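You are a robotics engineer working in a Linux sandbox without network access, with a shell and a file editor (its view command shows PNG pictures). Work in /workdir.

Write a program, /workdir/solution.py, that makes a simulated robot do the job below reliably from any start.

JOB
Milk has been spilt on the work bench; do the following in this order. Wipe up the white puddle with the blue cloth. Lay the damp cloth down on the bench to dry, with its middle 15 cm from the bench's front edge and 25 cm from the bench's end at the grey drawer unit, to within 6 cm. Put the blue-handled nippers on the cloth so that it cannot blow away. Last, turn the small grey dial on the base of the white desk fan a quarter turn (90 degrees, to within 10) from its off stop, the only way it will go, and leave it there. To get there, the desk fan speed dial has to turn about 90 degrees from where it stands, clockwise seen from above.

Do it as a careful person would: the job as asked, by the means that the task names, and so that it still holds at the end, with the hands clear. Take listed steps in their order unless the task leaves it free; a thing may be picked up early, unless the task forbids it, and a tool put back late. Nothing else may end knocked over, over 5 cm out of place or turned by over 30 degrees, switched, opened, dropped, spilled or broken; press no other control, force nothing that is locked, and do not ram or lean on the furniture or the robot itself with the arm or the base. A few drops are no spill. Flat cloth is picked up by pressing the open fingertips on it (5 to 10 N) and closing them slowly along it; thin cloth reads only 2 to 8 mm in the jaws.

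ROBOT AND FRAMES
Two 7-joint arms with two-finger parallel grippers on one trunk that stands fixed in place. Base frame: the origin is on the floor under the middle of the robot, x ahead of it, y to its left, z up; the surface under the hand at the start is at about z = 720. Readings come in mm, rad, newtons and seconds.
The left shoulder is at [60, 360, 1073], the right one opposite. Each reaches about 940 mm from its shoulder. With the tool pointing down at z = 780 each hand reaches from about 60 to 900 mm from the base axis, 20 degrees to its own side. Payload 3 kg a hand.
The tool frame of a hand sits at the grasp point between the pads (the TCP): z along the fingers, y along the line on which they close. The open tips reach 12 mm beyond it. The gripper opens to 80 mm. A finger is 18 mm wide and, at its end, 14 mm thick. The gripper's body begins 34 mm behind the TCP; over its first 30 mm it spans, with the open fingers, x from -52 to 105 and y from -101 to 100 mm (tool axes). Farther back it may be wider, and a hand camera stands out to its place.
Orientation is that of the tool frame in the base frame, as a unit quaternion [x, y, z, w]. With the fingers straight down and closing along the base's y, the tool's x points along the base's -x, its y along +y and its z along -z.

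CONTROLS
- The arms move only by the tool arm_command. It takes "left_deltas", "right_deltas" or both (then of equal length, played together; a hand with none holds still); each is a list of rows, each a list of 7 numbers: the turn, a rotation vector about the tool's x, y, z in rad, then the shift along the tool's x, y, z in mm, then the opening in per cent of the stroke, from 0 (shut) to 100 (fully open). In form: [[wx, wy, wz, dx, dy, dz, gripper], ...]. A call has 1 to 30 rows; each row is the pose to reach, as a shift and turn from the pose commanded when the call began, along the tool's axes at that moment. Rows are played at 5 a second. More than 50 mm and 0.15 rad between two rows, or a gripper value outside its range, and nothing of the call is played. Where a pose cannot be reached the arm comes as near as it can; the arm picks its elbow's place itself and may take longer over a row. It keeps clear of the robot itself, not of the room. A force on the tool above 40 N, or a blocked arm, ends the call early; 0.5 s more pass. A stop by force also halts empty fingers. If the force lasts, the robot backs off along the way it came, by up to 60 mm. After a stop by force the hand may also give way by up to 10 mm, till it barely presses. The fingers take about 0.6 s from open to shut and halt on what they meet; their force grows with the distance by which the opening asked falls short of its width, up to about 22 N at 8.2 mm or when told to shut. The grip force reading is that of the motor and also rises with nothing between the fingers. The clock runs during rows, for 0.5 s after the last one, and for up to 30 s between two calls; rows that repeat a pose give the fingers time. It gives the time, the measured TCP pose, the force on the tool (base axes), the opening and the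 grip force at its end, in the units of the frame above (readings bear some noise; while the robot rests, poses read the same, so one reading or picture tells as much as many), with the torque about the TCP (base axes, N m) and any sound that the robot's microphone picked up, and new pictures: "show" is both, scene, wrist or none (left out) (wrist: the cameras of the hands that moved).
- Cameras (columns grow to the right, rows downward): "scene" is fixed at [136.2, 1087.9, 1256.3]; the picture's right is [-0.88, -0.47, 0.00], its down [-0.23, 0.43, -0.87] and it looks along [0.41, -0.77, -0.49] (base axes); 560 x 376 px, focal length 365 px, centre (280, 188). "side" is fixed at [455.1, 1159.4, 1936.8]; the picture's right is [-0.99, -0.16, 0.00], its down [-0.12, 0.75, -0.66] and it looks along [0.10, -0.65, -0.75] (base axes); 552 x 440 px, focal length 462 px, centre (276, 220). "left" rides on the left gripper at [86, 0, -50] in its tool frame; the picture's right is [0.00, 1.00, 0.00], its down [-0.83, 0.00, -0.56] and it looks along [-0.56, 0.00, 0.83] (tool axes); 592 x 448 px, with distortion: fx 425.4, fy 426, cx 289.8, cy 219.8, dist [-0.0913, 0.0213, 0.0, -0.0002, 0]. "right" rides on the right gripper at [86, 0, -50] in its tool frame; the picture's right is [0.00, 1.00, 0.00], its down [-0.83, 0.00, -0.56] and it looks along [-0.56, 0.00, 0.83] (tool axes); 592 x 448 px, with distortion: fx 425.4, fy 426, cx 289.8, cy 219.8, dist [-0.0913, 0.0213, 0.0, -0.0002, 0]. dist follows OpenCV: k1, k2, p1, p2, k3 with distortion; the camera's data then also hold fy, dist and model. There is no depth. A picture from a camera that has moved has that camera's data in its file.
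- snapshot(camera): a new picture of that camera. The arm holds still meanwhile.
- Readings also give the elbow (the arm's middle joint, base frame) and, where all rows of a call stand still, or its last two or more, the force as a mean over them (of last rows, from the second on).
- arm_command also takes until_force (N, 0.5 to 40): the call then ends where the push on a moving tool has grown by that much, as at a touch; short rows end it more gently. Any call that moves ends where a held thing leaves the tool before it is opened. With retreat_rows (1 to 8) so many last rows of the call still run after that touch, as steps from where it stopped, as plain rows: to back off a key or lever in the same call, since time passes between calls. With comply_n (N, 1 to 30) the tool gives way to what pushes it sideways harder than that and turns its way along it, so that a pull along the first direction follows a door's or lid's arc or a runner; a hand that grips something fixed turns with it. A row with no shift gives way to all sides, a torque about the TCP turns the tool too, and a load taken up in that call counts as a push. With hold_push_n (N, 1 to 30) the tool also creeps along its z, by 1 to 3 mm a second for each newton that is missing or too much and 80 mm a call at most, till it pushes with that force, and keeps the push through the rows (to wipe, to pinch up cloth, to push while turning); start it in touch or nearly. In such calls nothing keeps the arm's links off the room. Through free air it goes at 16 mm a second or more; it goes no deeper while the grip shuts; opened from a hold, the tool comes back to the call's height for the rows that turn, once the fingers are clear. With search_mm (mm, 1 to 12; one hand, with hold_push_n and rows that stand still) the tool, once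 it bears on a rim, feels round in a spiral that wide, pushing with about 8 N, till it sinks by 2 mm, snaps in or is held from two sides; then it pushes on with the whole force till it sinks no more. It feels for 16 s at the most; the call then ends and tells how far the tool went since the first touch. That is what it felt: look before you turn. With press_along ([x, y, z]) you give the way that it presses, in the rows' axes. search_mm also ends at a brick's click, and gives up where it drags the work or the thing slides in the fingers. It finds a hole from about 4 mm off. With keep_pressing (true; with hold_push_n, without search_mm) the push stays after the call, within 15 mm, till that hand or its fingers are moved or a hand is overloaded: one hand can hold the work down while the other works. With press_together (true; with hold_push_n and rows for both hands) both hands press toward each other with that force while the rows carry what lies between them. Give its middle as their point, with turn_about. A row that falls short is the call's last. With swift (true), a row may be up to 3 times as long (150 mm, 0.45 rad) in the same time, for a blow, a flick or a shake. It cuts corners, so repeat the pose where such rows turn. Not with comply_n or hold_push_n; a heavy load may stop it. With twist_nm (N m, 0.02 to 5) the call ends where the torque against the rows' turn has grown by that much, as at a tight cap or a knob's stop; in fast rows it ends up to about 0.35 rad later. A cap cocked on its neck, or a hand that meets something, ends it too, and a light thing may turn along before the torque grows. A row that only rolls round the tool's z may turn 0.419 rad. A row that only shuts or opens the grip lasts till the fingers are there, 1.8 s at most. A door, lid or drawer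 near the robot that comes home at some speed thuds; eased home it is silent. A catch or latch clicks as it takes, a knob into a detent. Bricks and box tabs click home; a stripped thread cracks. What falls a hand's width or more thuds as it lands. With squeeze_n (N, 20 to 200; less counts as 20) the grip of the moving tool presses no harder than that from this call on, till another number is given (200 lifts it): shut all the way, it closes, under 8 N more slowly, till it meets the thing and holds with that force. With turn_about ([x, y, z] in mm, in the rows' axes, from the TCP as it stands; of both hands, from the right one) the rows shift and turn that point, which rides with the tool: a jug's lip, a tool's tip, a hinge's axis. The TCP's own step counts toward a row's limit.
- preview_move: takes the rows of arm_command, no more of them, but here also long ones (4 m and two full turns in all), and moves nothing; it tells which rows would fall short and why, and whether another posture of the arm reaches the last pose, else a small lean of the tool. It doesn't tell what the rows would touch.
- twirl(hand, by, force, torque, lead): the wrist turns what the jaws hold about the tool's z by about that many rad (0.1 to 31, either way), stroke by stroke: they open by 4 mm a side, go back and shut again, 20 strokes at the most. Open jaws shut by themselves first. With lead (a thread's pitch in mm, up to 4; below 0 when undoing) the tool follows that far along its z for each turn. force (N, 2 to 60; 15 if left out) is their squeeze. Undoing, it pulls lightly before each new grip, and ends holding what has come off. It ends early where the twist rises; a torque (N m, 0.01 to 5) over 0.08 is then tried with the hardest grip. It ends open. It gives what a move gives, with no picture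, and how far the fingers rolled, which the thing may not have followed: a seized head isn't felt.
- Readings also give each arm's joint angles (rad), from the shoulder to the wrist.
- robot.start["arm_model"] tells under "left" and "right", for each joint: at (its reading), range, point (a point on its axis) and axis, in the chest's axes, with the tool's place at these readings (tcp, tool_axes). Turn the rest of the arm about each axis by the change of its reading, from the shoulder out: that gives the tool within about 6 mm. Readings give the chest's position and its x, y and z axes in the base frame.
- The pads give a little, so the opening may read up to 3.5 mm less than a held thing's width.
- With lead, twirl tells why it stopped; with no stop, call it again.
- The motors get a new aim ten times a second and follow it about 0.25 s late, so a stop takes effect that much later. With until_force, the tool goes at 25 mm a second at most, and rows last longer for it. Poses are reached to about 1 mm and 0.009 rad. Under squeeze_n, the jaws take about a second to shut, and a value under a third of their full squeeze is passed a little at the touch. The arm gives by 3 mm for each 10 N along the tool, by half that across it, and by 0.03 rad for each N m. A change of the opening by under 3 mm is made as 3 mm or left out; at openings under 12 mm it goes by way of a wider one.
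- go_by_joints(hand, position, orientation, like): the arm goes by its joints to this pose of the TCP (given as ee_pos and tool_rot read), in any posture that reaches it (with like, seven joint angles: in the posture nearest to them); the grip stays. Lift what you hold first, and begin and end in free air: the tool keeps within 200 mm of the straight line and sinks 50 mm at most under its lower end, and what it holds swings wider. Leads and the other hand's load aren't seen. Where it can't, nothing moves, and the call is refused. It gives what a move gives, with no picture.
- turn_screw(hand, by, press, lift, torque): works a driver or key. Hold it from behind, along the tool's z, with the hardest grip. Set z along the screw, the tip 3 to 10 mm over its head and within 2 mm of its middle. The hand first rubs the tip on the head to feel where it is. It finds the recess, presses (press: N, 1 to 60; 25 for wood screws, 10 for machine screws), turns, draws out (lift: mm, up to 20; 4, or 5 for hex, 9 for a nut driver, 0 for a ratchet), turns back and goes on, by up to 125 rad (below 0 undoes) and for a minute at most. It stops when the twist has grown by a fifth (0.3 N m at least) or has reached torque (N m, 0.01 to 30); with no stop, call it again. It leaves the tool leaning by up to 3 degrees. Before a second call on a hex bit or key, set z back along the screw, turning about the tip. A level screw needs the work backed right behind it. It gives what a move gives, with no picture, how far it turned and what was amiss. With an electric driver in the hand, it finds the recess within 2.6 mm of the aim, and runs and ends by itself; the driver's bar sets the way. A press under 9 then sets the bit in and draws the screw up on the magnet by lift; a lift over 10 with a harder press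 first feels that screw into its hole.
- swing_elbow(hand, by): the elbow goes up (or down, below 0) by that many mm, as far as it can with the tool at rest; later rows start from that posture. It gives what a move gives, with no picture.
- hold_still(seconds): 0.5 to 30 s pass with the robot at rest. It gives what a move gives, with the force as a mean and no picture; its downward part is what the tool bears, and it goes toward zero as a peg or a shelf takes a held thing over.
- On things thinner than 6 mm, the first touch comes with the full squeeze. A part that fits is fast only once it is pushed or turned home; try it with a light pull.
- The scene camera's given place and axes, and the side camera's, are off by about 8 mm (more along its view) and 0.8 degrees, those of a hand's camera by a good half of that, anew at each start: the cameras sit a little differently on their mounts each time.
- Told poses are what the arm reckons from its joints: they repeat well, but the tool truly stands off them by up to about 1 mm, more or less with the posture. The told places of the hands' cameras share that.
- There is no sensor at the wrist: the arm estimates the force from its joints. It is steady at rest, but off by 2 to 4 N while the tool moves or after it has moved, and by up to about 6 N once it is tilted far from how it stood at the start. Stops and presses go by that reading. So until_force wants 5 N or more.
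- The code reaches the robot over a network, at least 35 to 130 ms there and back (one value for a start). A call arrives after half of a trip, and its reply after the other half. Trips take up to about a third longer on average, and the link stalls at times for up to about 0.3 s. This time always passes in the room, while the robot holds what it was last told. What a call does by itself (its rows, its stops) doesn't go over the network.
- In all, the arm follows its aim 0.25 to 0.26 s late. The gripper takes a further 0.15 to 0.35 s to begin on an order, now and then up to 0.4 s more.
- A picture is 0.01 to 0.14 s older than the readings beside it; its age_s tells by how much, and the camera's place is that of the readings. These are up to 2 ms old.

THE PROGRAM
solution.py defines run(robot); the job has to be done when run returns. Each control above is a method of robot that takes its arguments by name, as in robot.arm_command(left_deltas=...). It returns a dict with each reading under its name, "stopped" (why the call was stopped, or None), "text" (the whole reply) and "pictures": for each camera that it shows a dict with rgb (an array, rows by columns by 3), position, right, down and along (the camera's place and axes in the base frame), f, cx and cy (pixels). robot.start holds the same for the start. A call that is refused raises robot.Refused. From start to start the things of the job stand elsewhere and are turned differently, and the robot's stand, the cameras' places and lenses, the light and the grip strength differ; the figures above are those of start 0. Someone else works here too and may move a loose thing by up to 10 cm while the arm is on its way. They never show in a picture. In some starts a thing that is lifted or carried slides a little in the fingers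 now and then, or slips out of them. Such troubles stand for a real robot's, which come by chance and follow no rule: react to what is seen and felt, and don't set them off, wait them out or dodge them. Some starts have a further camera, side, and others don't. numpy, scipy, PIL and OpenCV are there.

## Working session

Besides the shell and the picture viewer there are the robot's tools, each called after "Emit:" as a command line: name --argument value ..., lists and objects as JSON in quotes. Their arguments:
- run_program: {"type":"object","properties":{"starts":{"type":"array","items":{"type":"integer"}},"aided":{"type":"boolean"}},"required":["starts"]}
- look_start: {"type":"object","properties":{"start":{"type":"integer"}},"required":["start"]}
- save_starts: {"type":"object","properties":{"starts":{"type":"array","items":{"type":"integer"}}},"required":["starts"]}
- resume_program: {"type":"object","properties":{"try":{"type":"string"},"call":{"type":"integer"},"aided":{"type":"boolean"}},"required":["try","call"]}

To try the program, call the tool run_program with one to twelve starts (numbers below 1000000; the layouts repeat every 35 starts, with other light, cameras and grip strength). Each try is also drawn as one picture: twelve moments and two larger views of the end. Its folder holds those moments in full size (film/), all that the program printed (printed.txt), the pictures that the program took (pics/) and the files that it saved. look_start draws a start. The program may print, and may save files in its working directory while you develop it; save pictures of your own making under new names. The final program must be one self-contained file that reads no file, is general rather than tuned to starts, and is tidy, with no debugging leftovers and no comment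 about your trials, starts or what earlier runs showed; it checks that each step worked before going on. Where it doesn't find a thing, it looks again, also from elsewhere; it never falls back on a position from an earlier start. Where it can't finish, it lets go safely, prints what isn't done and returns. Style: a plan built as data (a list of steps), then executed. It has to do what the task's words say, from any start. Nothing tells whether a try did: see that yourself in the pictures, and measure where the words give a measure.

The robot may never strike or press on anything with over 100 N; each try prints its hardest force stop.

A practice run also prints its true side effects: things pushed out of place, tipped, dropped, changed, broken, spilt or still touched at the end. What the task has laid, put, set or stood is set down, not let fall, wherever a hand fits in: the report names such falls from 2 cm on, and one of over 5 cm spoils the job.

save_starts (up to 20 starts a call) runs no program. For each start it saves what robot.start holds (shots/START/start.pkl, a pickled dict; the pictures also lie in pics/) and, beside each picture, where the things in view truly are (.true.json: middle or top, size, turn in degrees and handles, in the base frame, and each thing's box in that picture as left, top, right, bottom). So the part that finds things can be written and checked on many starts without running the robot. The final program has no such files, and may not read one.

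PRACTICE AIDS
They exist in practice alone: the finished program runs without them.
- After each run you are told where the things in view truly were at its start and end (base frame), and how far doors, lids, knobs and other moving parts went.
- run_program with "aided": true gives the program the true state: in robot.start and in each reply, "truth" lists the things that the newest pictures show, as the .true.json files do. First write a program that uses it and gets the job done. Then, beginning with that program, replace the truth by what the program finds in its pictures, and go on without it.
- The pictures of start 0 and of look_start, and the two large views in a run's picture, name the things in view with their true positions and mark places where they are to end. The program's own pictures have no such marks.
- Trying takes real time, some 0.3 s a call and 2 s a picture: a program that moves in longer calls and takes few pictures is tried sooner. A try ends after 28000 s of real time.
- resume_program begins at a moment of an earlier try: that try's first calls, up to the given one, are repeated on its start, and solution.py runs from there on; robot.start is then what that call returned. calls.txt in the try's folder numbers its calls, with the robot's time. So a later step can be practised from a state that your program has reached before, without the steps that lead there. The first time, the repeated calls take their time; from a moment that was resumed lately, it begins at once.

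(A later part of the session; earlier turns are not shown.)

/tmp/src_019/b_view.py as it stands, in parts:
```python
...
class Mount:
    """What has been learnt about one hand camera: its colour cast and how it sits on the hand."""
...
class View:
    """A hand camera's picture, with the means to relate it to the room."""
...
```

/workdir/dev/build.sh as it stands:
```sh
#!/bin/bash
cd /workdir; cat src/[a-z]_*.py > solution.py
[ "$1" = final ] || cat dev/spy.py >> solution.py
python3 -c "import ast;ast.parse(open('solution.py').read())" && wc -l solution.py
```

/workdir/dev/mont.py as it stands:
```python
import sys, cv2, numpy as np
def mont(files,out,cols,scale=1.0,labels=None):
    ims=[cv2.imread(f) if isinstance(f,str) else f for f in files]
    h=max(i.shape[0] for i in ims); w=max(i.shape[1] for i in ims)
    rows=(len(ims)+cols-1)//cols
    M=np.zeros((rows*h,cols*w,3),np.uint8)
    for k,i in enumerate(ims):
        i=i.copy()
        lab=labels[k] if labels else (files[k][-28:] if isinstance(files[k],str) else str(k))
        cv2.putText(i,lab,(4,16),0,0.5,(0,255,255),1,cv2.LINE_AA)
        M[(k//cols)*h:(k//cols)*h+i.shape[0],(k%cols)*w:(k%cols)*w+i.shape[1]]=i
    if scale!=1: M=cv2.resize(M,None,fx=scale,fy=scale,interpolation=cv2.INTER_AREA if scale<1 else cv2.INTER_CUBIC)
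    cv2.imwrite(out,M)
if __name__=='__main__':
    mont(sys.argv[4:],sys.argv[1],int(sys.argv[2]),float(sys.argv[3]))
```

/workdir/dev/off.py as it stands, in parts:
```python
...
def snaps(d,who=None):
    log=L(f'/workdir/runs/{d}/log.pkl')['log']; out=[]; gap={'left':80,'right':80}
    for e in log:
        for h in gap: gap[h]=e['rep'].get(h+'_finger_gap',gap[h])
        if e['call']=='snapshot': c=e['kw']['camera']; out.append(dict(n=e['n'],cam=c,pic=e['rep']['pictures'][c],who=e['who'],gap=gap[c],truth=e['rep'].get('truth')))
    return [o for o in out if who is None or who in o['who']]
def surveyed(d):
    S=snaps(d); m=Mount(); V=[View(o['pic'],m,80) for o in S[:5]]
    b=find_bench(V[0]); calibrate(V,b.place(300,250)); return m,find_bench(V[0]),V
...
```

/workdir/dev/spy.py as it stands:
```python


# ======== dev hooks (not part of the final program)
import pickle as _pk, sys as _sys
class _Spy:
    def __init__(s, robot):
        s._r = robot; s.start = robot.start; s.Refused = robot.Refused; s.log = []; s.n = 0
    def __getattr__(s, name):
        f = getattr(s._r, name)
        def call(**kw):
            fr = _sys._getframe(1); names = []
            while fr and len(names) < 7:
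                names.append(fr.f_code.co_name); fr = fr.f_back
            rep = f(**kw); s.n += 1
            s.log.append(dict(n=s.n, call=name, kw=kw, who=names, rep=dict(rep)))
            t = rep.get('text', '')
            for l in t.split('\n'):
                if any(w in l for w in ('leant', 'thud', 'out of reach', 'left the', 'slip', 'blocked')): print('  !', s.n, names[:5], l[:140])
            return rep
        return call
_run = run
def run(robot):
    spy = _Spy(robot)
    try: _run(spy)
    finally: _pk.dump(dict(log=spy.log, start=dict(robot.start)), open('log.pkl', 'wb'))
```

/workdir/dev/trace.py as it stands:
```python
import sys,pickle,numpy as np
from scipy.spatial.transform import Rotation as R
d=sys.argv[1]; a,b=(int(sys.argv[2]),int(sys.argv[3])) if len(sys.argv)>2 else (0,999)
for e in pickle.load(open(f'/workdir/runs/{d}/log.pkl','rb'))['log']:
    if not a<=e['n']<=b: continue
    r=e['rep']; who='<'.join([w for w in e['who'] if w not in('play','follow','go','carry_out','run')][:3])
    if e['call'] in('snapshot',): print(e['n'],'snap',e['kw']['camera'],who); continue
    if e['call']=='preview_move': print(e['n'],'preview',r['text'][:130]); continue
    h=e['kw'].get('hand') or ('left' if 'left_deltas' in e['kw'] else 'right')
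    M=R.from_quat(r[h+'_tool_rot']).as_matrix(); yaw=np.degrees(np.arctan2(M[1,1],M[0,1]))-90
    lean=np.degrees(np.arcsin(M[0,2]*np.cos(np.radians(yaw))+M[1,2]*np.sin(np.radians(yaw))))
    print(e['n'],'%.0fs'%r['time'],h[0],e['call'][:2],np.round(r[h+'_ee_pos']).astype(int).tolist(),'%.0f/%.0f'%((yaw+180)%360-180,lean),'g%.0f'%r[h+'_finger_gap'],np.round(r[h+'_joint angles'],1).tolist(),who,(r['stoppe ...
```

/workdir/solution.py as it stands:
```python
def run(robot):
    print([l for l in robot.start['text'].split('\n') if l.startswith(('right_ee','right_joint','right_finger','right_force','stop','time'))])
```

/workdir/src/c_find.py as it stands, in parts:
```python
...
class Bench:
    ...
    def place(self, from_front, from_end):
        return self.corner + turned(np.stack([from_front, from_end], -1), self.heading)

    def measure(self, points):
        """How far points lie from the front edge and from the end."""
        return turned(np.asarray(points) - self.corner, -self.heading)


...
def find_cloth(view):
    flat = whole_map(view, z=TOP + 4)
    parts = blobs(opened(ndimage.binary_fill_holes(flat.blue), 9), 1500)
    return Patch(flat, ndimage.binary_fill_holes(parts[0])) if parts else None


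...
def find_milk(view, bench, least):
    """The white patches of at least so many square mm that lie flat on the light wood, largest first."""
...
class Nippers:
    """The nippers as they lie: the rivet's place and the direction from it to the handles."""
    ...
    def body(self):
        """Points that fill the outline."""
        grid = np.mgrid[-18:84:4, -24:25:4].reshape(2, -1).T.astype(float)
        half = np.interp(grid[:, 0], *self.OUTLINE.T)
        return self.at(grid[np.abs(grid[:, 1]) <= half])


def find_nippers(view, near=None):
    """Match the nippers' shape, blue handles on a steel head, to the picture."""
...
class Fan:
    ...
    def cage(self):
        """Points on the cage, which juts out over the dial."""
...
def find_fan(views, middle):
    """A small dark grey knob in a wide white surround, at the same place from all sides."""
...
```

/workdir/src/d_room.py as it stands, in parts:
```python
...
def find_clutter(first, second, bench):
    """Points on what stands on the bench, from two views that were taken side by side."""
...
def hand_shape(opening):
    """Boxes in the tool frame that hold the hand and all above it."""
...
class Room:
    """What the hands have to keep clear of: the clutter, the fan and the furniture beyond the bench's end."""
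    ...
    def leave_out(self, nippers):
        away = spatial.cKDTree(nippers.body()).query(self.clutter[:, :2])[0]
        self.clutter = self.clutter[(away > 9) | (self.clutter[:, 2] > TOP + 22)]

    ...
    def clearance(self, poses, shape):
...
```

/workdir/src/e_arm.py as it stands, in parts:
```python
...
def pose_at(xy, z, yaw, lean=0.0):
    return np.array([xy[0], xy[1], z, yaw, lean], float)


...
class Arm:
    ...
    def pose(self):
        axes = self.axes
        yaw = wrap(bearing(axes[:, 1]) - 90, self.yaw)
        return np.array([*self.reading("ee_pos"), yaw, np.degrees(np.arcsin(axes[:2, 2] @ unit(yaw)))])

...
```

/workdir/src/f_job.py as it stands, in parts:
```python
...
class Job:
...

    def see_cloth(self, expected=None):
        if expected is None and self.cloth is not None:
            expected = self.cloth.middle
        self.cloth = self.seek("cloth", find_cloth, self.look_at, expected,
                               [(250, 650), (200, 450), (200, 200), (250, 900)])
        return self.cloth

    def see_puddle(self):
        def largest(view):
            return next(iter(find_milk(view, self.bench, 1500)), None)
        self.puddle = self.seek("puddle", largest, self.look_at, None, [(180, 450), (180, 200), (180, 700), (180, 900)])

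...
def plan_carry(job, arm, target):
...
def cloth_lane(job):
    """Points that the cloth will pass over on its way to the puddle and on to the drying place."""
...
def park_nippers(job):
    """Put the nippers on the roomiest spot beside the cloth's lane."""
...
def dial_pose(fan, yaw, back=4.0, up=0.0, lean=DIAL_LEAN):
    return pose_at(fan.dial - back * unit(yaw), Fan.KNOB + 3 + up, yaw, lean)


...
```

Emit:
resume_program --try "024_start240" --call 163

```text
start 240: the program ran to its end; ended at 274 s after 0 calls; force stops 2, the hardest at 40 N; side effects: fan dial is still touched; picture: runs/029_start240/film.png
truly, at the start (base frame, mm): microfibre cloth middle [552.0, 198.0, 723.0], its own corners [[453.0, 302.0, 725.0], [448.0, 105.0, 723.0], [646.0, 98.0, 723.0], [652.0, 295.0, 724.0]], 100% lying open; bare front of the bench top [375.0, 80.0, 720.0], turned -90.0 degrees; blue end nippers middle [519.0, -127.0, 726.0], turned -175.0 degrees; desk fan speed dial middle [835.0, -350.0, 767.0], turned to 0.0 degrees (shut 0.0, open 120.0); desk fan vanes middle [863.0, -350.0, 985.0], turned to 0.0 degrees (shut 0.0, open 180.0); single runner middle [650.0, 20.0, 742.0], turned -90.0 degrees; single notch middle [605.0, 20.0, 726.0], turned -90.0 degrees; green tub middle [720.0, -190.0, 753.0], turned -90.0 degrees; spare end of the long tie wire middle [565.0, 21.0, 720.0], turned to 0.0 degrees (shut -130.0, open 130.0); single runner middle [650.0, -25.0, 742.0], turned -70.0 degrees; spare end of the long tie wire middle [565.0, 4.0, 720.0], turned to 0.0 degrees (shut -130.0, open 130.0); shaft with a handle middle [688.0, 300.0, 728.0], turned -177.0 degrees; single notch middle [605.0, -25.0, 726.0], turned -75.0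 degrees; spare end of the long tie wire middle [567.0, -146.0, 720.0], turned to -0.0 degrees (shut -130.0, open 130.0); spare end of the long tie wire middle [566.0, -14.0, 720.0], turned 91.0 degrees; desk fan middle [905.0, -350.0, 919.0], turned -90.0 degrees
truly, at the end (base frame, mm): microfibre cloth middle [398.0, -248.0, 723.0], its own corners [[295.0, -148.0, 725.0], [298.0, -345.0, 723.0], [494.0, -345.0, 723.0], [493.0, -147.0, 724.0]], 100% lying open; bare front of the bench top [375.0, 80.0, 720.0], turned -90.0 degrees; blue end nippers middle [398.0, -256.0, 730.0], turned -175.0 degrees; desk fan speed dial middle [835.0, -350.0, 767.0], turned to 31.0 degrees (shut 0.0, open 120.0); desk fan middle [905.0, -350.0, 919.0], turned -90.0 degrees; green tub middle [720.0, -190.0, 753.0], turned -90.0 degrees; desk fan vanes middle [863.0, -350.0, 985.0], turned to 0.0 degrees (shut 0.0, open 180.0); desk fan plug middle [1062.0, -180.0, 795.0], turned -90.0 degrees; white tub middle [750.0, -60.0, 753.0], turned -90.0 degrees; single runner middle [650.0, -70.0, 742.0], turned -50.0 degrees; parts scoop middle [930.0, -20.0, 741.0], turned -2.0 degrees; single notch middle [605.0, -70.0, 726.0], turned -60.0 degrees; single runner middle [650.0, -25.0, 742.0], turned -70.0 degrees; single notch middle [605.0, -25.0, 726.0], turned -75.0 degrees; single runner middle [650.0, 20.0, 742.0], turned -90.0 degrees; desk fan cord middle [1042.0, 18.0, 724.0]
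truly, parts that move: desk fan speed dial turns from 0 (shut) to 120 (open) degrees: 0 at the start, 0 to 31 on the way, 31 at the end; desk fan vanes turns from 0 (shut) to 180 (open) degrees: 0 at the start, 0 to 0 on the way, 0 at the end; spare end of the long tie wire turns from -130 (shut) to 130 (open) degrees: 0 at the start, 0 to 0 on the way, 0 at the end; spare end of the long tie wire turns from -130 (shut) to 130 (open) degrees: 0 at the start, 0 to 0 on the way, 0 at the end; spare end of the long tie wire turns from -130 (shut) to 130 (open) degrees: -0 at the start, -0 to -0 on the way, -0 at the end; spare end of the long tie wire turns from -130 (shut) to 130 (open) degrees: 0 at the start, 0 to 0 on the way, 0 at the end; handle of the blue end nippers turns from 0 (shut) to 15 (open) degrees: 15 at the start, 15 to 15 on the way, 15 at the end
['time: 274.2', 'right_ee_pos: [831.4, -351.3, 773.1]', 'right_force: [-1.9, -0.5, 2.9]', 'right_finger_gap: 30.9', 'right_joint angles: [-0.48, 1.147, 0.628, 1.609, 0.25, -0.182, -1.035]', 'stops so far: 2, the hardest at 40 N']
```

Emit:
resume_program --try "024_start240" --call 110

```text
start 240: the program ran to its end; ended at 184 s after 0 calls; force stops 2, the hardest at 40 N; side effects: wiper is still touched; picture: runs/030_start240/film.png
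truly, at the start (base frame, mm): microfibre cloth middle [552.0, 198.0, 723.0], its own corners [[453.0, 302.0, 725.0], [448.0, 105.0, 723.0], [646.0, 98.0, 723.0], [652.0, 295.0, 724.0]], 100% lying open; bare front of the bench top [375.0, 80.0, 720.0], turned -90.0 degrees; blue end nippers middle [519.0, -127.0, 726.0], turned -175.0 degrees; desk fan speed dial middle [835.0, -350.0, 767.0], turned to 0.0 degrees (shut 0.0, open 120.0); desk fan vanes middle [863.0, -350.0, 985.0], turned to 0.0 degrees (shut 0.0, open 180.0); single runner middle [650.0, 20.0, 742.0], turned -90.0 degrees; single notch middle [605.0, 20.0, 726.0], turned -90.0 degrees; green tub middle [720.0, -190.0, 753.0], turned -90.0 degrees; spare end of the long tie wire middle [565.0, 21.0, 720.0], turned to 0.0 degrees (shut -130.0, open 130.0); single runner middle [650.0, -25.0, 742.0], turned -70.0 degrees; spare end of the long tie wire middle [565.0, 4.0, 720.0], turned to 0.0 degrees (shut -130.0, open 130.0); shaft with a handle middle [688.0, 300.0, 728.0], turned -177.0 degrees; single notch middle [605.0, -25.0, 726.0], turned -75.0 degrees; spare end of the long tie wire middle [567.0, -146.0, 720.0], turned to -0.0 degrees (shut -130.0, open 130.0); spare end of the long tie wire middle [566.0, -14.0, 720.0], turned 91.0 degrees; desk fan middle [905.0, -350.0, 919.0], turned -90.0 degrees
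truly, at the end (base frame, mm): microfibre cloth middle [402.0, 133.0, 723.0], its own corners [[299.0, 233.0, 725.0], [301.0, 36.0, 723.0], [498.0, 36.0, 723.0], [497.0, 233.0, 724.0]], 100% lying open; bare front of the bench top [375.0, 80.0, 720.0], turned -90.0 degrees; blue end nippers middle [588.0, -287.0, 725.0], turned -174.0 degrees; desk fan speed dial middle [835.0, -350.0, 767.0], turned to 0.0 degrees (shut 0.0, open 120.0); spare end of the long tie wire middle [565.0, 21.0, 720.0], turned to 0.0 degrees (shut -130.0, open 130.0); spare end of the long tie wire middle [565.0, 4.0, 720.0], turned to 0.0 degrees (shut -130.0, open 130.0); spare end of the long tie wire middle [566.0, -14.0, 720.0], turned 91.0 degrees; single notch middle [605.0, 20.0, 726.0], turned -90.0 degrees; single notch middle [605.0, -25.0, 726.0], turned -75.0 degrees; single notch middle [605.0, -70.0, 726.0], turned -60.0 degrees; single runner middle [650.0, 20.0, 742.0], turned -90.0 degrees; single runner middle [650.0, -25.0, 742.0], turned -70.0 degrees; single runner middle [650.0, -70.0, 742.0], turned -50.0 degrees; white tub middle [750.0, -60.0, 753.0], turned -90.0 degrees; handle of the blue end nippers middle [585.0, -268.0, 725.0], turned to 15.0 degrees (shut 0.0, open 15.0); shaft with a handle middle [688.0, 300.0, 728.0], turned -177.0 degrees
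truly, parts that move: desk fan speed dial turns from 0 (shut) to 120 (open) degrees: 0 at the start, 0 to 0 on the way, 0 at the end; desk fan vanes turns from 0 (shut) to 180 (open) degrees: 0 at the start, 0 to 0 on the way, 0 at the end; spare end of the long tie wire turns from -130 (shut) to 130 (open) degrees: 0 at the start, 0 to 0 on the way, 0 at the end; spare end of the long tie wire turns from -130 (shut) to 130 (open) degrees: 0 at the start, 0 to 0 on the way, 0 at the end; spare end of the long tie wire turns from -130 (shut) to 130 (open) degrees: -0 at the start, -0 to -0 on the way, -0 at the end; spare end of the long tie wire turns from -130 (shut) to 130 (open) degrees: 0 at the start, 0 to 0 on the way, 0 at the end; handle of the blue end nippers turns from 0 (shut) to 15 (open) degrees: 15 at the start, 15 to 15 on the way, 15 at the end
['time: 184.2', 'right_ee_pos: [401.7, 51.5, 736.8]', 'right_force: [-1.0, -0.7, 3.2]', 'right_finger_gap: 80.1', 'right_joint angles: [0.843, 0.616, 0.028, 2.21, -0.056, 0.319, -0.653]', 'stops so far: 2, the hardest at 40 N', "stopped in row 8 (right hand): the force on the tool changed by as much as was asked; the commanded pose now lies on the row's line, as far along as the tool got"]
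```

```bash
cd /workdir; python3 dev/trace.py 025_start240 20 140 | grep -v -e snap -e " ho " | cut -c1-150
```

```text
20 32s r ar [428, 70, 1066] 49/-3 g80 [0.5, 0.1, 0.4, 2.0, -0.0, 1.2, 0.0] view_from<look_at<look_at 
23 36s r ar [418, -312, 1063] 8/-6 g80 [0.1, -0.5, 0.0, 2.6, 0.0, 1.2, -0.0] view_from<look_at<seek 
26 preview every row is in reach
27 41s r ar [501, -140, 815] 4/0 g28 [0.2, 0.3, 0.2, 2.4, -0.2, 0.4, 0.5] move_nippers<park_nippers 
30 44s r ar [497, -138, 751] 2/-0 g28 [0.3, 0.5, 0.1, 2.4, -0.2, 0.3, 0.6] move_nippers<park_nippers 
31 47s r ar [497, -139, 734] 3/-0 g28 [0.3, 0.6, 0.1, 2.4, -0.3, 0.2, 0.6] sink<move_nippers<park_nippers 
32 50s r ar [497, -138, 734] 3/-0 g9 [0.3, 0.6, 0.1, 2.4, -0.2, 0.2, 0.6] set_opening<move_nippers<park_nippers 
33 51s r ar [499, -140, 762] 3/-0 g9 [0.3, 0.5, 0.1, 2.4, -0.2, 0.3, 0.6] move_nippers<park_nippers 
34 55s r ar [570, -300, 756] 4/0 g9 [-0.1, 0.5, 0.1, 2.3, -0.2, 0.3, 0.2] move_nippers<park_nippers 
35 57s r ar [570, -300, 746] 4/0 g9 [-0.0, 0.6, 0.1, 2.3, -0.2, 0.3, 0.2] sink<set_down<move_nippers stopped in row
36 58s r ar [570, -300, 746] 4/0 g9 [-0.0, 0.6, 0.1, 2.3, -0.2, 0.3, 0.2] sink<set_down<move_nippers stopped in row
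37 60s r ar [570, -300, 746] 4/0 g9 [-0.0, 0.6, 0.1, 2.3, -0.2, 0.3, 0.2] sink<set_down<move_nippers stopped in row
38 60s r ar [569, -300, 747] 4/-0 g9 [-0.1, 0.6, 0.1, 2.3, -0.2, 0.3, 0.2] set_down<move_nippers<park_nippers 
39 63s r ar [569, -300, 747] 4/-0 g28 [-0.1, 0.6, 0.1, 2.3, -0.2, 0.3, 0.2] set_opening<set_down<move_nippers 
40 64s r ar [569, -299, 787] 4/-0 g28 [-0.1, 0.5, 0.2, 2.3, -0.2, 0.4, 0.2] withdraw<move_nippers<park_nippers 
41 66s r ar [568, -299, 980] 4/0 g80 [-0.1, 0.0, 0.2, 2.3, -0.0, 0.8, 0.1] withdraw<move_nippers<park_nippers 
42 67s r ar [484, -296, 1066] 8/-3 g80 [-0.1, -0.3, 0.2, 2.4, 0.1, 1.1, -0.1] view_from<look_at<seek 
45 71s r ar [327, -118, 1063] 42/-5 g80 [0.3, -0.6, 0.4, 2.6, 0.2, 1.2, -0.2] view_from<look_at<look_at 
48 75s r ar [360, -530, 1070] 0/-0 g80 [-0.3, -0.6, -0.2, 2.7, -0.1, 1.1, -0.4] rest<use<look_at 
49 78s l ar [450, 233, 1065] -18/-3 g80 [0.3, -0.4, 0.1, 2.5, 0.0, 1.1, -0.0] view_from<look_at<look_at 
52 preview every row is in reach
53 82s l ar [472, 201, 789] -2/-15 g80 [0.2, 0.4, 0.1, 2.4, 0.1, 0.6, 0.2] slide_cloth<wipe 
56 86s l ar [473, 202, 750] -1/-15 g80 [0.3, 0.5, 0.1, 2.4, 0.1, 0.5, 0.3] slide_cloth<wipe 
57 88s l ar [473, 202, 738] -1/-15 g80 [0.2, 0.5, 0.1, 2.4, 0.1, 0.5, 0.2] sink<slide_cloth<wipe stopped in row
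58 92s l ar [324, 200, 737] -0/-15 g80 [0.3, 0.4, 0.2, 2.8, 0.2, 0.2, 0.3] slide_cloth<wipe 
59 93s l ar [323, 200, 775] 0/-15 g80 [0.3, 0.2, 0.2, 2.8, 0.2, 0.4, 0.3] withdraw<view_from<look_at 
60 95s l ar [322, 200, 980] 0/-15 g80 [0.3, -0.5, 0.2, 2.8, 0.2, 1.1, 0.3] withdraw<view_from<look_at 
61 96s l ar [378, 212, 1049] -25/-15 g80 [0.3, -0.4, 0.2, 2.5, 0.1, 1.3, -0.1] view_from<look_at<look_at 
64 100s l ar [359, 530, 1070] 0/-0 g80 [-0.2, -0.7, -0.3, 2.7, -0.2, 1.1, -0.3] rest<use<plan_pull 
65 preview every row is in reach
66 107s r ar [401, 120, 980] 89/-0 g80 [0.6, 0.2, 0.4, 2.0, -0.1, 0.9, -0.5] slide_cloth<wipe 
67 108s r ar [402, 121, 790] 89/0 g80 [0.7, 0.6, 0.3, 2.0, -0.3, 0.5, -0.4] slide_cloth<wipe 
70 111s r ar [402, 120, 750] 89/0 g80 [0.7, 0.7, 0.2, 2.0, -0.3, 0.5, -0.4] slide_cloth<wipe 
71 114s r ar [401, 121, 737] 89/0 g80 [0.7, 0.7, 0.2, 2.0, -0.3, 0.4, -0.4] sink<slide_cloth<wipe stopped in row
72 118s r ar [401, -15, 736] 89/0 g80 [0.5, 0.6, 0.2, 2.4, -0.4, 0.2, -0.5] slide_cloth<wipe 
73 123s r ar [402, -152, 736] 90/-0 g80 [0.4, 0.5, 0.1, 2.6, -0.5, 0.1, -0.6] slide_cloth<wipe 
74 124s r ar [401, -153, 775] 90/-0 g80 [0.2, 0.3, 0.2, 2.7, -0.4, 0.2, -0.7] withdraw<view_from<look_at 
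75 126s r ar [402, -153, 980] 90/-0 g80 [0.1, -0.3, 0.4, 2.7, 0.2, 0.8, -1.2] withdraw<view_from<look_at 
76 128s r ar [335, -127, 1061] 40/-6 g80 [0.1, -0.6, 0.6, 2.6, 0.3, 1.2, -0.3] view_from<look_at<look_at 
79 132s r go [336, -127, 1061] 40/-6 g80 [0.7, -0.5, 0.0, 2.6, 0.0, 1.2, -0.0] take_posture<untwist<look_at 
80 135s r ar [360, -530, 1071] 0/-0 g80 [0.1, -0.7, -0.5, 2.7, -0.4, 1.2, -0.2] rest<use<plan_pull 
81 preview every row is in reach
82 141s l ar [401, 3, 866] -90/-0 g80 [0.7, 0.2, 0.1, 2.4, -0.0, 0.5, -0.7] slide_cloth<wipe 
83 142s l ar [404, 3, 790] -90/-0 g80 [0.8, 0.4, 0.0, 2.4, -0.1, 0.3, -0.7] slide_cloth<wipe 
86 145s l ar [402, 3, 750] -90/0 g80 [0.8, 0.5, 0.0, 2.4, -0.1, 0.3, -0.7] slide_cloth<wipe 
87 148s l ar [402, 3, 737] -90/0 g80 [0.8, 0.6, 0.0, 2.3, -0.1, 0.2, -0.7] sink<slide_cloth<wipe stopped in row
88 153s l ar [400, 211, 736] -90/0 g80 [0.4, 0.4, 0.0, 2.7, -0.2, -0.0, -1.0] slide_cloth<wipe 
89 154s l ar [399, 212, 774] -90/-0 g80 [0.3, 0.3, 0.1, 2.8, -0.2, 0.1, -1.0] withdraw<view_from<look_at 
90 156s l ar [399, 213, 979] -90/-0 g80 [0.2, -0.4, 0.2, 2.8, 0.1, 0.8, -1.2] withdraw<view_from<look_at 
91 159s l ar [356, 165, 1055] -34/-11 g80 [0.1, -0.5, 0.4, 2.5, 0.2, 1.3, -0.2] view_from<look_at<look_at 
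94 162s l ar [332, 31, 1064] -50/-4 g80 [0.3, -0.4, 0.6, 2.4, 0.2, 1.1, -0.2] view_from<look_at<look_at 
97 164s l go [332, 31, 1064] -50/-4 g80 [-0.0, -0.5, 0.8, 2.4, 0.4, 1.2, -0.3] take_posture<untwist<look_at 
98 168s l ar [360, 530, 1071] -0/0 g80 [-0.6, -0.6, 0.1, 2.7, 0.1, 1.1, -0.6] rest<use<see_nippers 
99 170s r ar [484, -296, 1065] 8/-4 g80 [0.4, -0.3, -0.2, 2.4, -0.1, 1.1, 0.1] view_from<look_at<seek 
102 174s r ar [338, 48, 1065] 56/-4 g80 [0.8, -0.1, 0.1, 2.2, 0.0, 1.1, -0.0] view_from<look_at<look_at 
105 preview every row is in reach
106 179s r ar [401, 55, 790] 90/0 g80 [0.8, 0.5, 0.0, 2.2, -0.0, 0.4, -0.7] slide_cloth<lay_cloth 
109 182s r ar [401, 54, 750] 90/0 g80 [0.8, 0.6, 0.0, 2.2, -0.0, 0.3, -0.7] slide_cloth<lay_cloth 
110 184s r ar [402, 55, 736] 90/-0 g80 [0.9, 0.6, 0.0, 2.2, -0.1, 0.3, -0.6] sink<slide_cloth<lay_cloth stopped in row
111 188s r ar [401, -137, 736] 90/0 g80 [0.5, 0.5, 0.0, 2.6, -0.1, 0.1, -0.9] slide_cloth<lay_cloth 
112 193s r ar [399, -329, 736] 90/0 g80 [0.1, 0.4, -0.1, 2.8, -0.4, -0.1, -1.2] slide_cloth<lay_cloth 
113 194s r ar [398, -330, 774] 90/-0 g80 [-0.1, 0.2, 0.1, 2.9, -0.3, 0.1, -1.2] withdraw<view_from<look_at 
114 196s r ar [400, -330, 981] 90/-0 g80 [-0.2, -0.5, 0.3, 2.8, 0.2, 0.8, -1.6] withdraw<view_from<look_at 
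115 199s r ar [389, -252, 1045] 18/-18 g80 [-0.4, -0.5, 0.7, 2.5, 0.3, 1.4, -0.3] view_from<look_at<look_at 
118 202s r go [389, -253, 1046] 18/-18 g80 [0.3, -0.4, 0.0, 2.5, 0.0, 1.3, -0.0] take_posture<untwist<look_at 
119 203s r ar [388, -251, 1045] 18/-18 g80 [0.3, -0.4, 0.0, 2.5, 0.0, 1.3, -0.0] view_from<look_at<look_at 
122 205s r ar [388, -252, 1045] 18/-19 g80 [0.3, -0.4, 0.0, 2.5, 0.0, 1.4, -0.0] view_from<look_at<look_at 
125 208s r ar [484, -297, 1065] 9/-3 g80 [0.2, -0.3, -0.1, 2.4, -0.0, 1.1, 0.0] view_from<look_at<seek 
128 preview every row is in reach
129 213s r ar [571, -260, 814] -5/0 g28 [0.2, 0.4, -0.0, 2.3, -0.0, 0.4, 0.3] move_nippers<weigh_down_cloth 
132 216s r ar [570, -260, 751] -5/0 g28 [0.2, 0.6, -0.0, 2.3, -0.0, 0.3, 0.3] move_nippers<weigh_down_cloth 
133 219s r ar [569, -260, 735] -5/0 g28 [0.2, 0.6, 0.0, 2.3, 0.0, 0.3, 0.3] sink<move_nippers<weigh_down_cloth 
134 222s r ar [569, -260, 735] -5/0 g9 [0.2, 0.6, 0.0, 2.3, 0.0, 0.3, 0.3] set_opening<move_nippers<weigh_down_cloth 
135 223s r ar [570, -260, 762] -5/-0 g9 [0.2, 0.5, -0.0, 2.3, 0.0, 0.3, 0.3] move_nippers<weigh_down_cloth 
136 226s r ar [378, -228, 757] -5/-0 g9 [0.4, 0.3, -0.0, 2.8, 0.0, 0.0, 0.5] move_nippers<weigh_down_cloth 
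137 230s r ar [378, -228, 739] -5/0 g9 [0.4, 0.4, 0.0, 2.8, 0.0, -0.1, 0.5] sink<set_down<move_nippers stopped in row
138 230s r ar [378, -229, 740] -5/-0 g9 [0.4, 0.4, 0.0, 2.8, 0.0, -0.1, 0.5] set_down<move_nippers<weigh_down_cloth 
139 233s r ar [378, -228, 740] -5/-0 g28 [0.4, 0.4, 0.0, 2.8, 0.0, -0.1, 0.5] set_opening<set_down<move_nippers 
140 234s r ar [378, -228, 780] -5/-0 g28 [0.4, 0.2, -0.0, 2.9, 0.0, 0.1, 0.5] withdraw<move_nippers<weigh_down_cloth 
```

```bash
cd /workdir; dev/build.sh final; cat dev/off.py; cat dev/clear.py | head -70; cat > /tmp/cg.py <<'E'
import sys; sys.path.insert(0,'/workdir')
from solution import *
fan=Fan((835,-300),0)
class R(Room):
    def __init__(s): s.clutter=np.zeros((0,3)); s.fixed=fan.cage()
r=R()
for up in (0,2,4,6):
  for back in (4,8):
    print(up,back,[round(float(r.clearance([dial_pose(fan,y,back,up)],hand_shape(56))),1) for y in (0,7,15,22,29)])
E
python3 /tmp/cg.py
```

```text
1236 solution.py
import sys,glob,json,pickle,os
sys.path.insert(0,'/workdir/dev')
for _f in sorted(glob.glob('/workdir/src/[a-z]_*.py')): exec(compile(open(_f).read(),_f,'exec'))
from mont import mont
L=lambda f:pickle.load(open(f,'rb'))
def layout(s):
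    T=json.load(open(f'/workdir/shots/{s%35}/pics/000_scene.true.json'))['things']
    top=[t for t in T if t['name'].startswith('bare')][0]['top']
    return np.array([top[0]-120,top[1]-580]), [t for t in T if t['name']=='blue end nippers'][0]
def load(d,names,mount):
    return [View(L(f'{d}/{n}.pkl'),mount,80) for n in names]
def runs(pat): return [(d,int(d.split('start')[1])) for d in sorted(glob.glob('/workdir/runs/'+pat+'_*'))]
def rgbmap(view,middle,reach,cell,z,yaw=0):
    st=np.arange(-reach,reach+cell/2,cell); xy=turned(np.stack(np.meshgrid(st,st,indexing='ij'),-1),yaw)+middle
    return cv2.remap(np.ascontiguousarray(view.picture['rgb'][:,:,::-1]),view.project(at_height(xy,z)),None,cv2.INTER_CUBIC)
def mount_of(s):
    m=Mount(); m.cast,m.shift,m.tilt=L('/workdir/dev/mounts.pkl')[s]; return m
def snaps(d,who=None):
    log=L(f'/workdir/runs/{d}/log.pkl')['log']; out=[]; gap={'left':80,'right':80}
    for e in log:
        for h in gap: gap[h]=e['rep'].get(h+'_finger_gap',gap[h])
        if e['call']=='snapshot': c=e['kw']['camera']; out.append(dict(n=e['n'],cam=c,pic=e['rep']['pictures'][c],who=e['who'],gap=gap[c],truth=e['rep'].get('truth')))
    return [o for o in out if who is None or who in o['who']]
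def surveyed(d):
    S=snaps(d); m=Mount(); V=[View(o['pic'],m,80) for o in S[:5]]
    b=find_bench(V[0]); calibrate(V,b.place(300,250)); return m,find_bench(V[0]),V
def crop(v,p,half,zoom):
    c=v.project(p); im=cv2.getRectSubPix(np.ascontiguousarray(v.picture['rgb'][:,:,::-1]),(2*half,2*half),tuple(map(float,c)))
    return cv2.resize(im,None,fx=zoom,fy=zoom,interpolation=cv2.INTER_CUBIC)
import numpy as np, sys
sys.path.insert(0,'/workdir/dev')
from lib0 import tool
from scipy.spatial import cKDTree
def box(x,y,z,s=4):
    g=[np.linspace(a,b,max(2,int((b-a)/s)+1)) for a,b in (x,y,z)]
    return np.stack(np.meshgrid(*g,indexing='ij'),-1).reshape(-1,3)
def cyl(r,z,s=4):
    a=np.linspace(0,2*np.pi,int(2*np.pi*r/s)); zz=np.arange(z[0],z[1]+1,s)
    A,Z=np.meshgrid(a,zz); return np.stack([r*np.cos(A),r*np.sin(A),Z],-1).reshape(-1,3)
PARTS=dict(body=box((-22,22),(-101,101),(-113,-34)),bx=box((-54,-30),(-18,18),(-84,-46)),
 cam=np.array([92,0,-66])+box((-13,13),(-14,14),(-13,13))@tool(0,34).T,l7=cyl(45,(-270,-110)),prot=box((-24,24),(-92,-40),(-150,-115)))
def fan():
    x=np.linspace(-50,50,80); r=134*(1-np.abs(x/50)**3)**(1/3); a=np.linspace(0,2*np.pi,240)
    P=[np.stack([870+xx+0*a,-300+rr*np.cos(a),985+rr*np.sin(a)],-1) for xx,rr in zip(x,r)]
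    return np.concatenate(P)
ENV=dict(cage=fan(),stem=cyl(19,(750,920),2)+[902,-300,0],tub=cyl(58,(720,785),2)+[720,-140,0],post=cyl(14,(720,780),2)+[590,-350,0],
   base=np.concatenate([cyl(r,(z,z),2) for r,z in zip(np.linspace(95,20,38),np.linspace(732,758,38))])+[890,-300,0], hous=cyl(34,(740,756),2)+[835,-300,0])
T={k:cKDTree(v) for k,v in ENV.items()}
def clear(p,R):
    best=[]
    for n,P in PARTS.items():
        W=p+P@R.T
        best.append((W[:,2].min()-720,n,'bench'))
        for k,t in T.items(): best.append((t.query(W,distance_upper_bound=60)[0].min(),n,k))
    return min(best)
if __name__=='__main__':
  for lean in (38,42,46,50):
    print(lean,' | '.join('%d: %.0f %s-%s'%(yaw,*clear(np.array([833,-300,775.]),tool(yaw,lean))) for yaw in (-45,-35,-25,-10,0,10,25,35,45,60)))
0 4 [15.8, 15.2, 13.4, 11.5, 9.5]
0 8 [18.6, 18.0, 16.1, 14.2, 12.3]
2 4 [14.4, 13.8, 11.9, 10.1, 8.1]
2 8 [17.1, 16.5, 14.7, 12.8, 10.9]
4 4 [12.9, 12.3, 10.5, 8.7, 6.7]
4 8 [15.7, 15.1, 13.3, 11.4, 9.4]
6 4 [11.5, 10.9, 9.1, 7.3, 5.3]
6 8 [14.3, 13.7, 11.8, 10.0, 8.0]
```

```bash
cd /workdir; cat dev/sub.py; cat /tmp/q.py; echo ------; cat /tmp/d2.py; echo -----; cat dev/pk.py; ls -t /tmp/*.py | head -20; ls runs/*/log.pkl | wc -l
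```

```text
def sub(path, old, new):
    path='/workdir/src/'+path
    s=open(path).read(); assert s.count(old)==1,(path,old,s.count(old)); open(path,'w').write(s.replace(old,new))
def between(path, first, stop, new):
    path='/workdir/src/'+path
    s=open(path).read(); a=s.index(first); b=s.index(stop,a) if stop else len(s); open(path,'w').write(s[:a]+new+s[b:])
exec(open('/workdir/dev/off.py').read())
import types,time
for d in sys.argv[1:]:
    m,b,V=surveyed(d); S=snaps(d); fan=find_fan(V[1:],b.place(450,250))
    job=types.SimpleNamespace(bench=b,fan=fan,room=Room(find_clutter(*V[-2:],b),b,fan))
    job.nippers=next(n for n in (find_nippers(View(o['pic'],m,80)) for o in S if 'see_nippers' in o['who']) if n and n.whole); job.room.leave_out(job.nippers)
    arm=Arm.__new__(Arm); arm.name='right'; arm.shoulder=SHOULDER['right']; arm.reaches=lambda p:True; arm.way_over=lambda p:[pose_at((450,-300),1060,*p[3:]),pose_at(p,TRAVEL,*p[3:]),p]
    t=time.time(); g,r=plan_carry(job,arm,b.place(150,250))
    print(d,g.pose.round(),g.hold.spot,'skew %.0f'%wrap(g.held.heading-job.nippers.heading),'room %.0f'%job.room.clearance([g.pose],hand_shape(g.opening)),'lift',r[0][2]-g.pose[2],r[1][:2].round(),'%.1fs'%(time.time()-t))
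------
exec(open('/workdir/dev/off.py').read())
from multiprocessing import Pool
def one(d):
    m,b,V=surveyed(d); fan=find_fan(V[1:],b.place(450,250)); S=snaps(d,'dial_is_turned'); out=[]
    corner,_=layout(int(d.split('start')[1])); true=corner+[580,150]
    s='%s bench %s %.1f fan %s %.0f |'%(d,(b.corner-corner).round(1),b.heading,(fan.dial-true).round(1),fan.heading)
    for k in range(0,len(S),2):
        for o in S[k:k+2]:
            p,mark=fit_dial([View(o["pic"],m,80)],fan.dial,fan.heading-DIAL_STEPS); s+=' %s %.1f'%((p-true).round(0).astype(int),mark)
        s+=' |'
    return s
if __name__=='__main__':
    with Pool(2) as P:
        for s in P.map(one,sys.argv[1:]): print(s)
-----
import sys,pickle,cv2
sys.path.insert(0,'/workdir/dev')
from mont import mont
out,cols,scale=sys.argv[1],int(sys.argv[2]),float(sys.argv[3])
fs=sys.argv[4:]
mont([pickle.load(open(f,'rb'))['rgb'][:,:,::-1] for f in fs],out,cols,scale,[f[-24:] for f in fs])
/tmp/cg.py
/tmp/e.py
/tmp/g.py
/tmp/h.py
/tmp/d3.py
/tmp/s.py
/tmp/d2.py
/tmp/d.py
/tmp/q.py
/tmp/z.py
/tmp/p3.py
/tmp/p2.py
/tmp/p.py
/tmp/d4.py
/tmp/c_find_old.py
/tmp/c.py
/tmp/ik3.py
/tmp/ik2.py
/tmp/ik.py
/tmp/n1.py
56
```

```bash
cd /workdir; ls runs/*/log.pkl | cut -d/ -f2 | tr '\n' ' '; cat > /tmp/park.py <<'E'
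exec(open('/workdir/dev/off.py').read())
import types,time
from multiprocessing import Pool
def make(d):
    m,b,V=surveyed(d); S=snaps(d); fan=find_fan(V[1:],b.place(450,250))
    job=Job.__new__(Job); job.bench=b; job.fan=fan; job.room=Room(find_clutter(*V[-2:],b),b,fan)
    vw=lambda o:View(o['pic'],m if o['cam']=='right' else Mount(),80)
    job.nippers=next(n for n in (find_nippers(vw(o)) for o in S if 'see_nippers' in o['who']) if n and n.whole); job.room.leave_out(job.nippers)
    job.cloth=next(n for n in (find_cloth(vw(o)) for o in S if 'see_cloth' in o['who']) if n and n.whole)
    job.puddle=next(n[0] for n in (find_milk(vw(o),b,1500) for o in S if 'see_puddle' in o['who']) if n and n[0].whole)
    arm=Arm.__new__(Arm); arm.name='right'; arm.shoulder=SHOULDER['right']; arm.reaches=lambda p:True; arm.way_over=lambda p:[pose_at((450,-300),1060,*p[3:]),pose_at(p,TRAVEL,*p[3:]),p]
    return job,arm
def one(d):
    global move_nippers
    try: job,arm=make(d)
    except Exception as e: return d+' '+repr(e)
    clear=cloth_lane(job).query(job.nippers.body())[0].min()
    if clear>18: return d+' lane clear %.0f'%clear
    out=[]
    def mn(job,*t):
        t0=time.time(); g,r=plan_carry(job,arm,*t); end=pose_at(r[-1],*g.pose[2:]); n=Nippers(g.held.rivet+(end-g.pose)[:2],g.held.heading)
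        out.append('%s lay %d hold %s yaw %.0f to %s down-room %.0f lane %.0f clutter %.0f %.1fs'%(d,int(d.split('start')[1])%35,g.hold.spot,g.pose[3],job.bench.measure(n.middle).round(),job.room.clearance([end],hand_shape(g.opening)),cloth_lane(job).query(n.body())[0].min(),spatial.cKDTree(job.room.clutter[:,:2]).query(n.body())[0].min(),time.time()-t0))
    move_nippers=mn
    try: park_nippers(job)
    except Exception as e: return d+' '+repr(e)
    return out[0]
if __name__=='__main__':
    with Pool(2) as P:
        for s in P.map(one,sys.argv[1:]): print(s)
E
python3 /tmp/park.py $(ls runs/01[6-9]*/log.pkl runs/021*/log.pkl runs/025*/log.pkl | cut -d/ -f2)
```

```text
011_start47 011_start64 011_start66 012_start0 012_start12 013_start39 013_start45 013_start60 014_start39 014_start45 014_start60 015_start10 015_start12 015_start25 017_start113 017_start123 017_start130 017_start133 018_start114 018_start119 018_start120 018_start136 018_start137 018_start138 019_start106 019_start109 019_start112 019_start121 019_start127 019_start129 019_start134 019_start135 020_start106 020_start112 020_start119 021_start141 021_start142 021_start143 021_start145 021_start146 021_start151 021_start153 021_start157 021_start159 021_start160 021_start161 021_start163 022_start166 022_start167 022_start174 023_start150 023_start165 023_start173 025_start214 025_start220 025_start240 017_start113 lay 8 hold (52, 20.5) yaw 12 to [340. 220.] down-room 15 lane 39 clutter 44 0.1s
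017_start123 lay 18 hold (52, 20.5) yaw 60 to [340. 220.] down-room 11 lane 45 clutter 21 0.1s
017_start130 lay 25 hold (52, -20.5) yaw 61 to [340. 220.] down-room 25 lane 48 clutter 22 0.1s
017_start133 lay 28 hold (52, -20.5) yaw 56 to [340. 220.] down-room 15 lane 57 clutter 29 0.1s
018_start114 lane clear 148
018_start119 lane clear 173
018_start120 lane clear 200
018_start136 lane clear 171
018_start137 lane clear 190
018_start138 lane clear 201
019_start106 lane clear 49
019_start109 lay 4 hold (52, 20.5) yaw 14 to [350. 220.] down-room 11 lane 48 clutter 41 0.1s
019_start112 lay 7 hold (52, 20.5) yaw 77 to [340. 230.] down-room 2 lane 52 clutter 30 0.1s
019_start121 lane clear 61
019_start127 lay 22 hold (52, 20.5) yaw 78 to [340. 230.] down-room 3 lane 53 clutter 31 0.1s
019_start129 lay 24 hold (52, -20.5) yaw 90 to [350. 220.] down-room 2 lane 76 clutter 23 0.1s
019_start134 lay 29 hold (52, 20.5) yaw 26 to [340. 220.] down-room -3 lane 35 clutter 35 0.1s
019_start135 lay 30 hold (52, 20.5) yaw 4 to [340. 220.] down-room -12 lane 39 clutter 53 0.1s
021_start141 lane clear 53
021_start142 lay 2 hold (52, -20.5) yaw 81 to [340. 220.] down-room 5 lane 63 clutter 24 0.1s
021_start143 lay 3 hold (52, 20.5) yaw 12 to [340. 220.] down-room -12 lane 37 clutter 48 0.1s
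021_start145 lay 5 hold (52, -20.5) yaw 37 to [340. 220.] down-room 20 lane 37 clutter 25 0.1s
021_start146 lay 6 hold (52, -20.5) yaw 123 to [340. 220.] down-room -17 lane 40 clutter 32 0.6s
021_start151 lay 11 hold (52, 20.5) yaw 2 to [340. 220.] down-room -10 lane 39 clutter 53 0.1s
021_start153 lay 13 hold (52, 20.5) yaw 85 to [340. 220.] down-room 12 lane 69 clutter 25 0.1s
021_start157 lay 17 hold (52, 20.5) yaw -43 to [350. 220.] down-room 15 lane 46 clutter 34 0.1s
021_start159 lay 19 hold (52, -20.5) yaw 83 to [340. 220.] down-room 5 lane 65 clutter 25 0.1s
021_start160 lane clear 82
021_start161 lay 21 hold (52, 20.5) yaw -9 to [340. 220.] down-room 12 lane 40 clutter 41 0.1s
021_start163 lay 23 hold (52, -20.5) yaw 131 to [340. 220.] down-room 17 lane 47 clutter 21 0.1s
025_start214 lay 4 hold (52, 20.5) yaw 14 to [340. 230.] down-room 13 lane 38 clutter 41 0.2s
025_start220 lane clear 173
025_start240 lay 30 hold (52, 20.5) yaw 4 to [340. 220.] down-room -11 lane 39 clutter 53 0.1s
```

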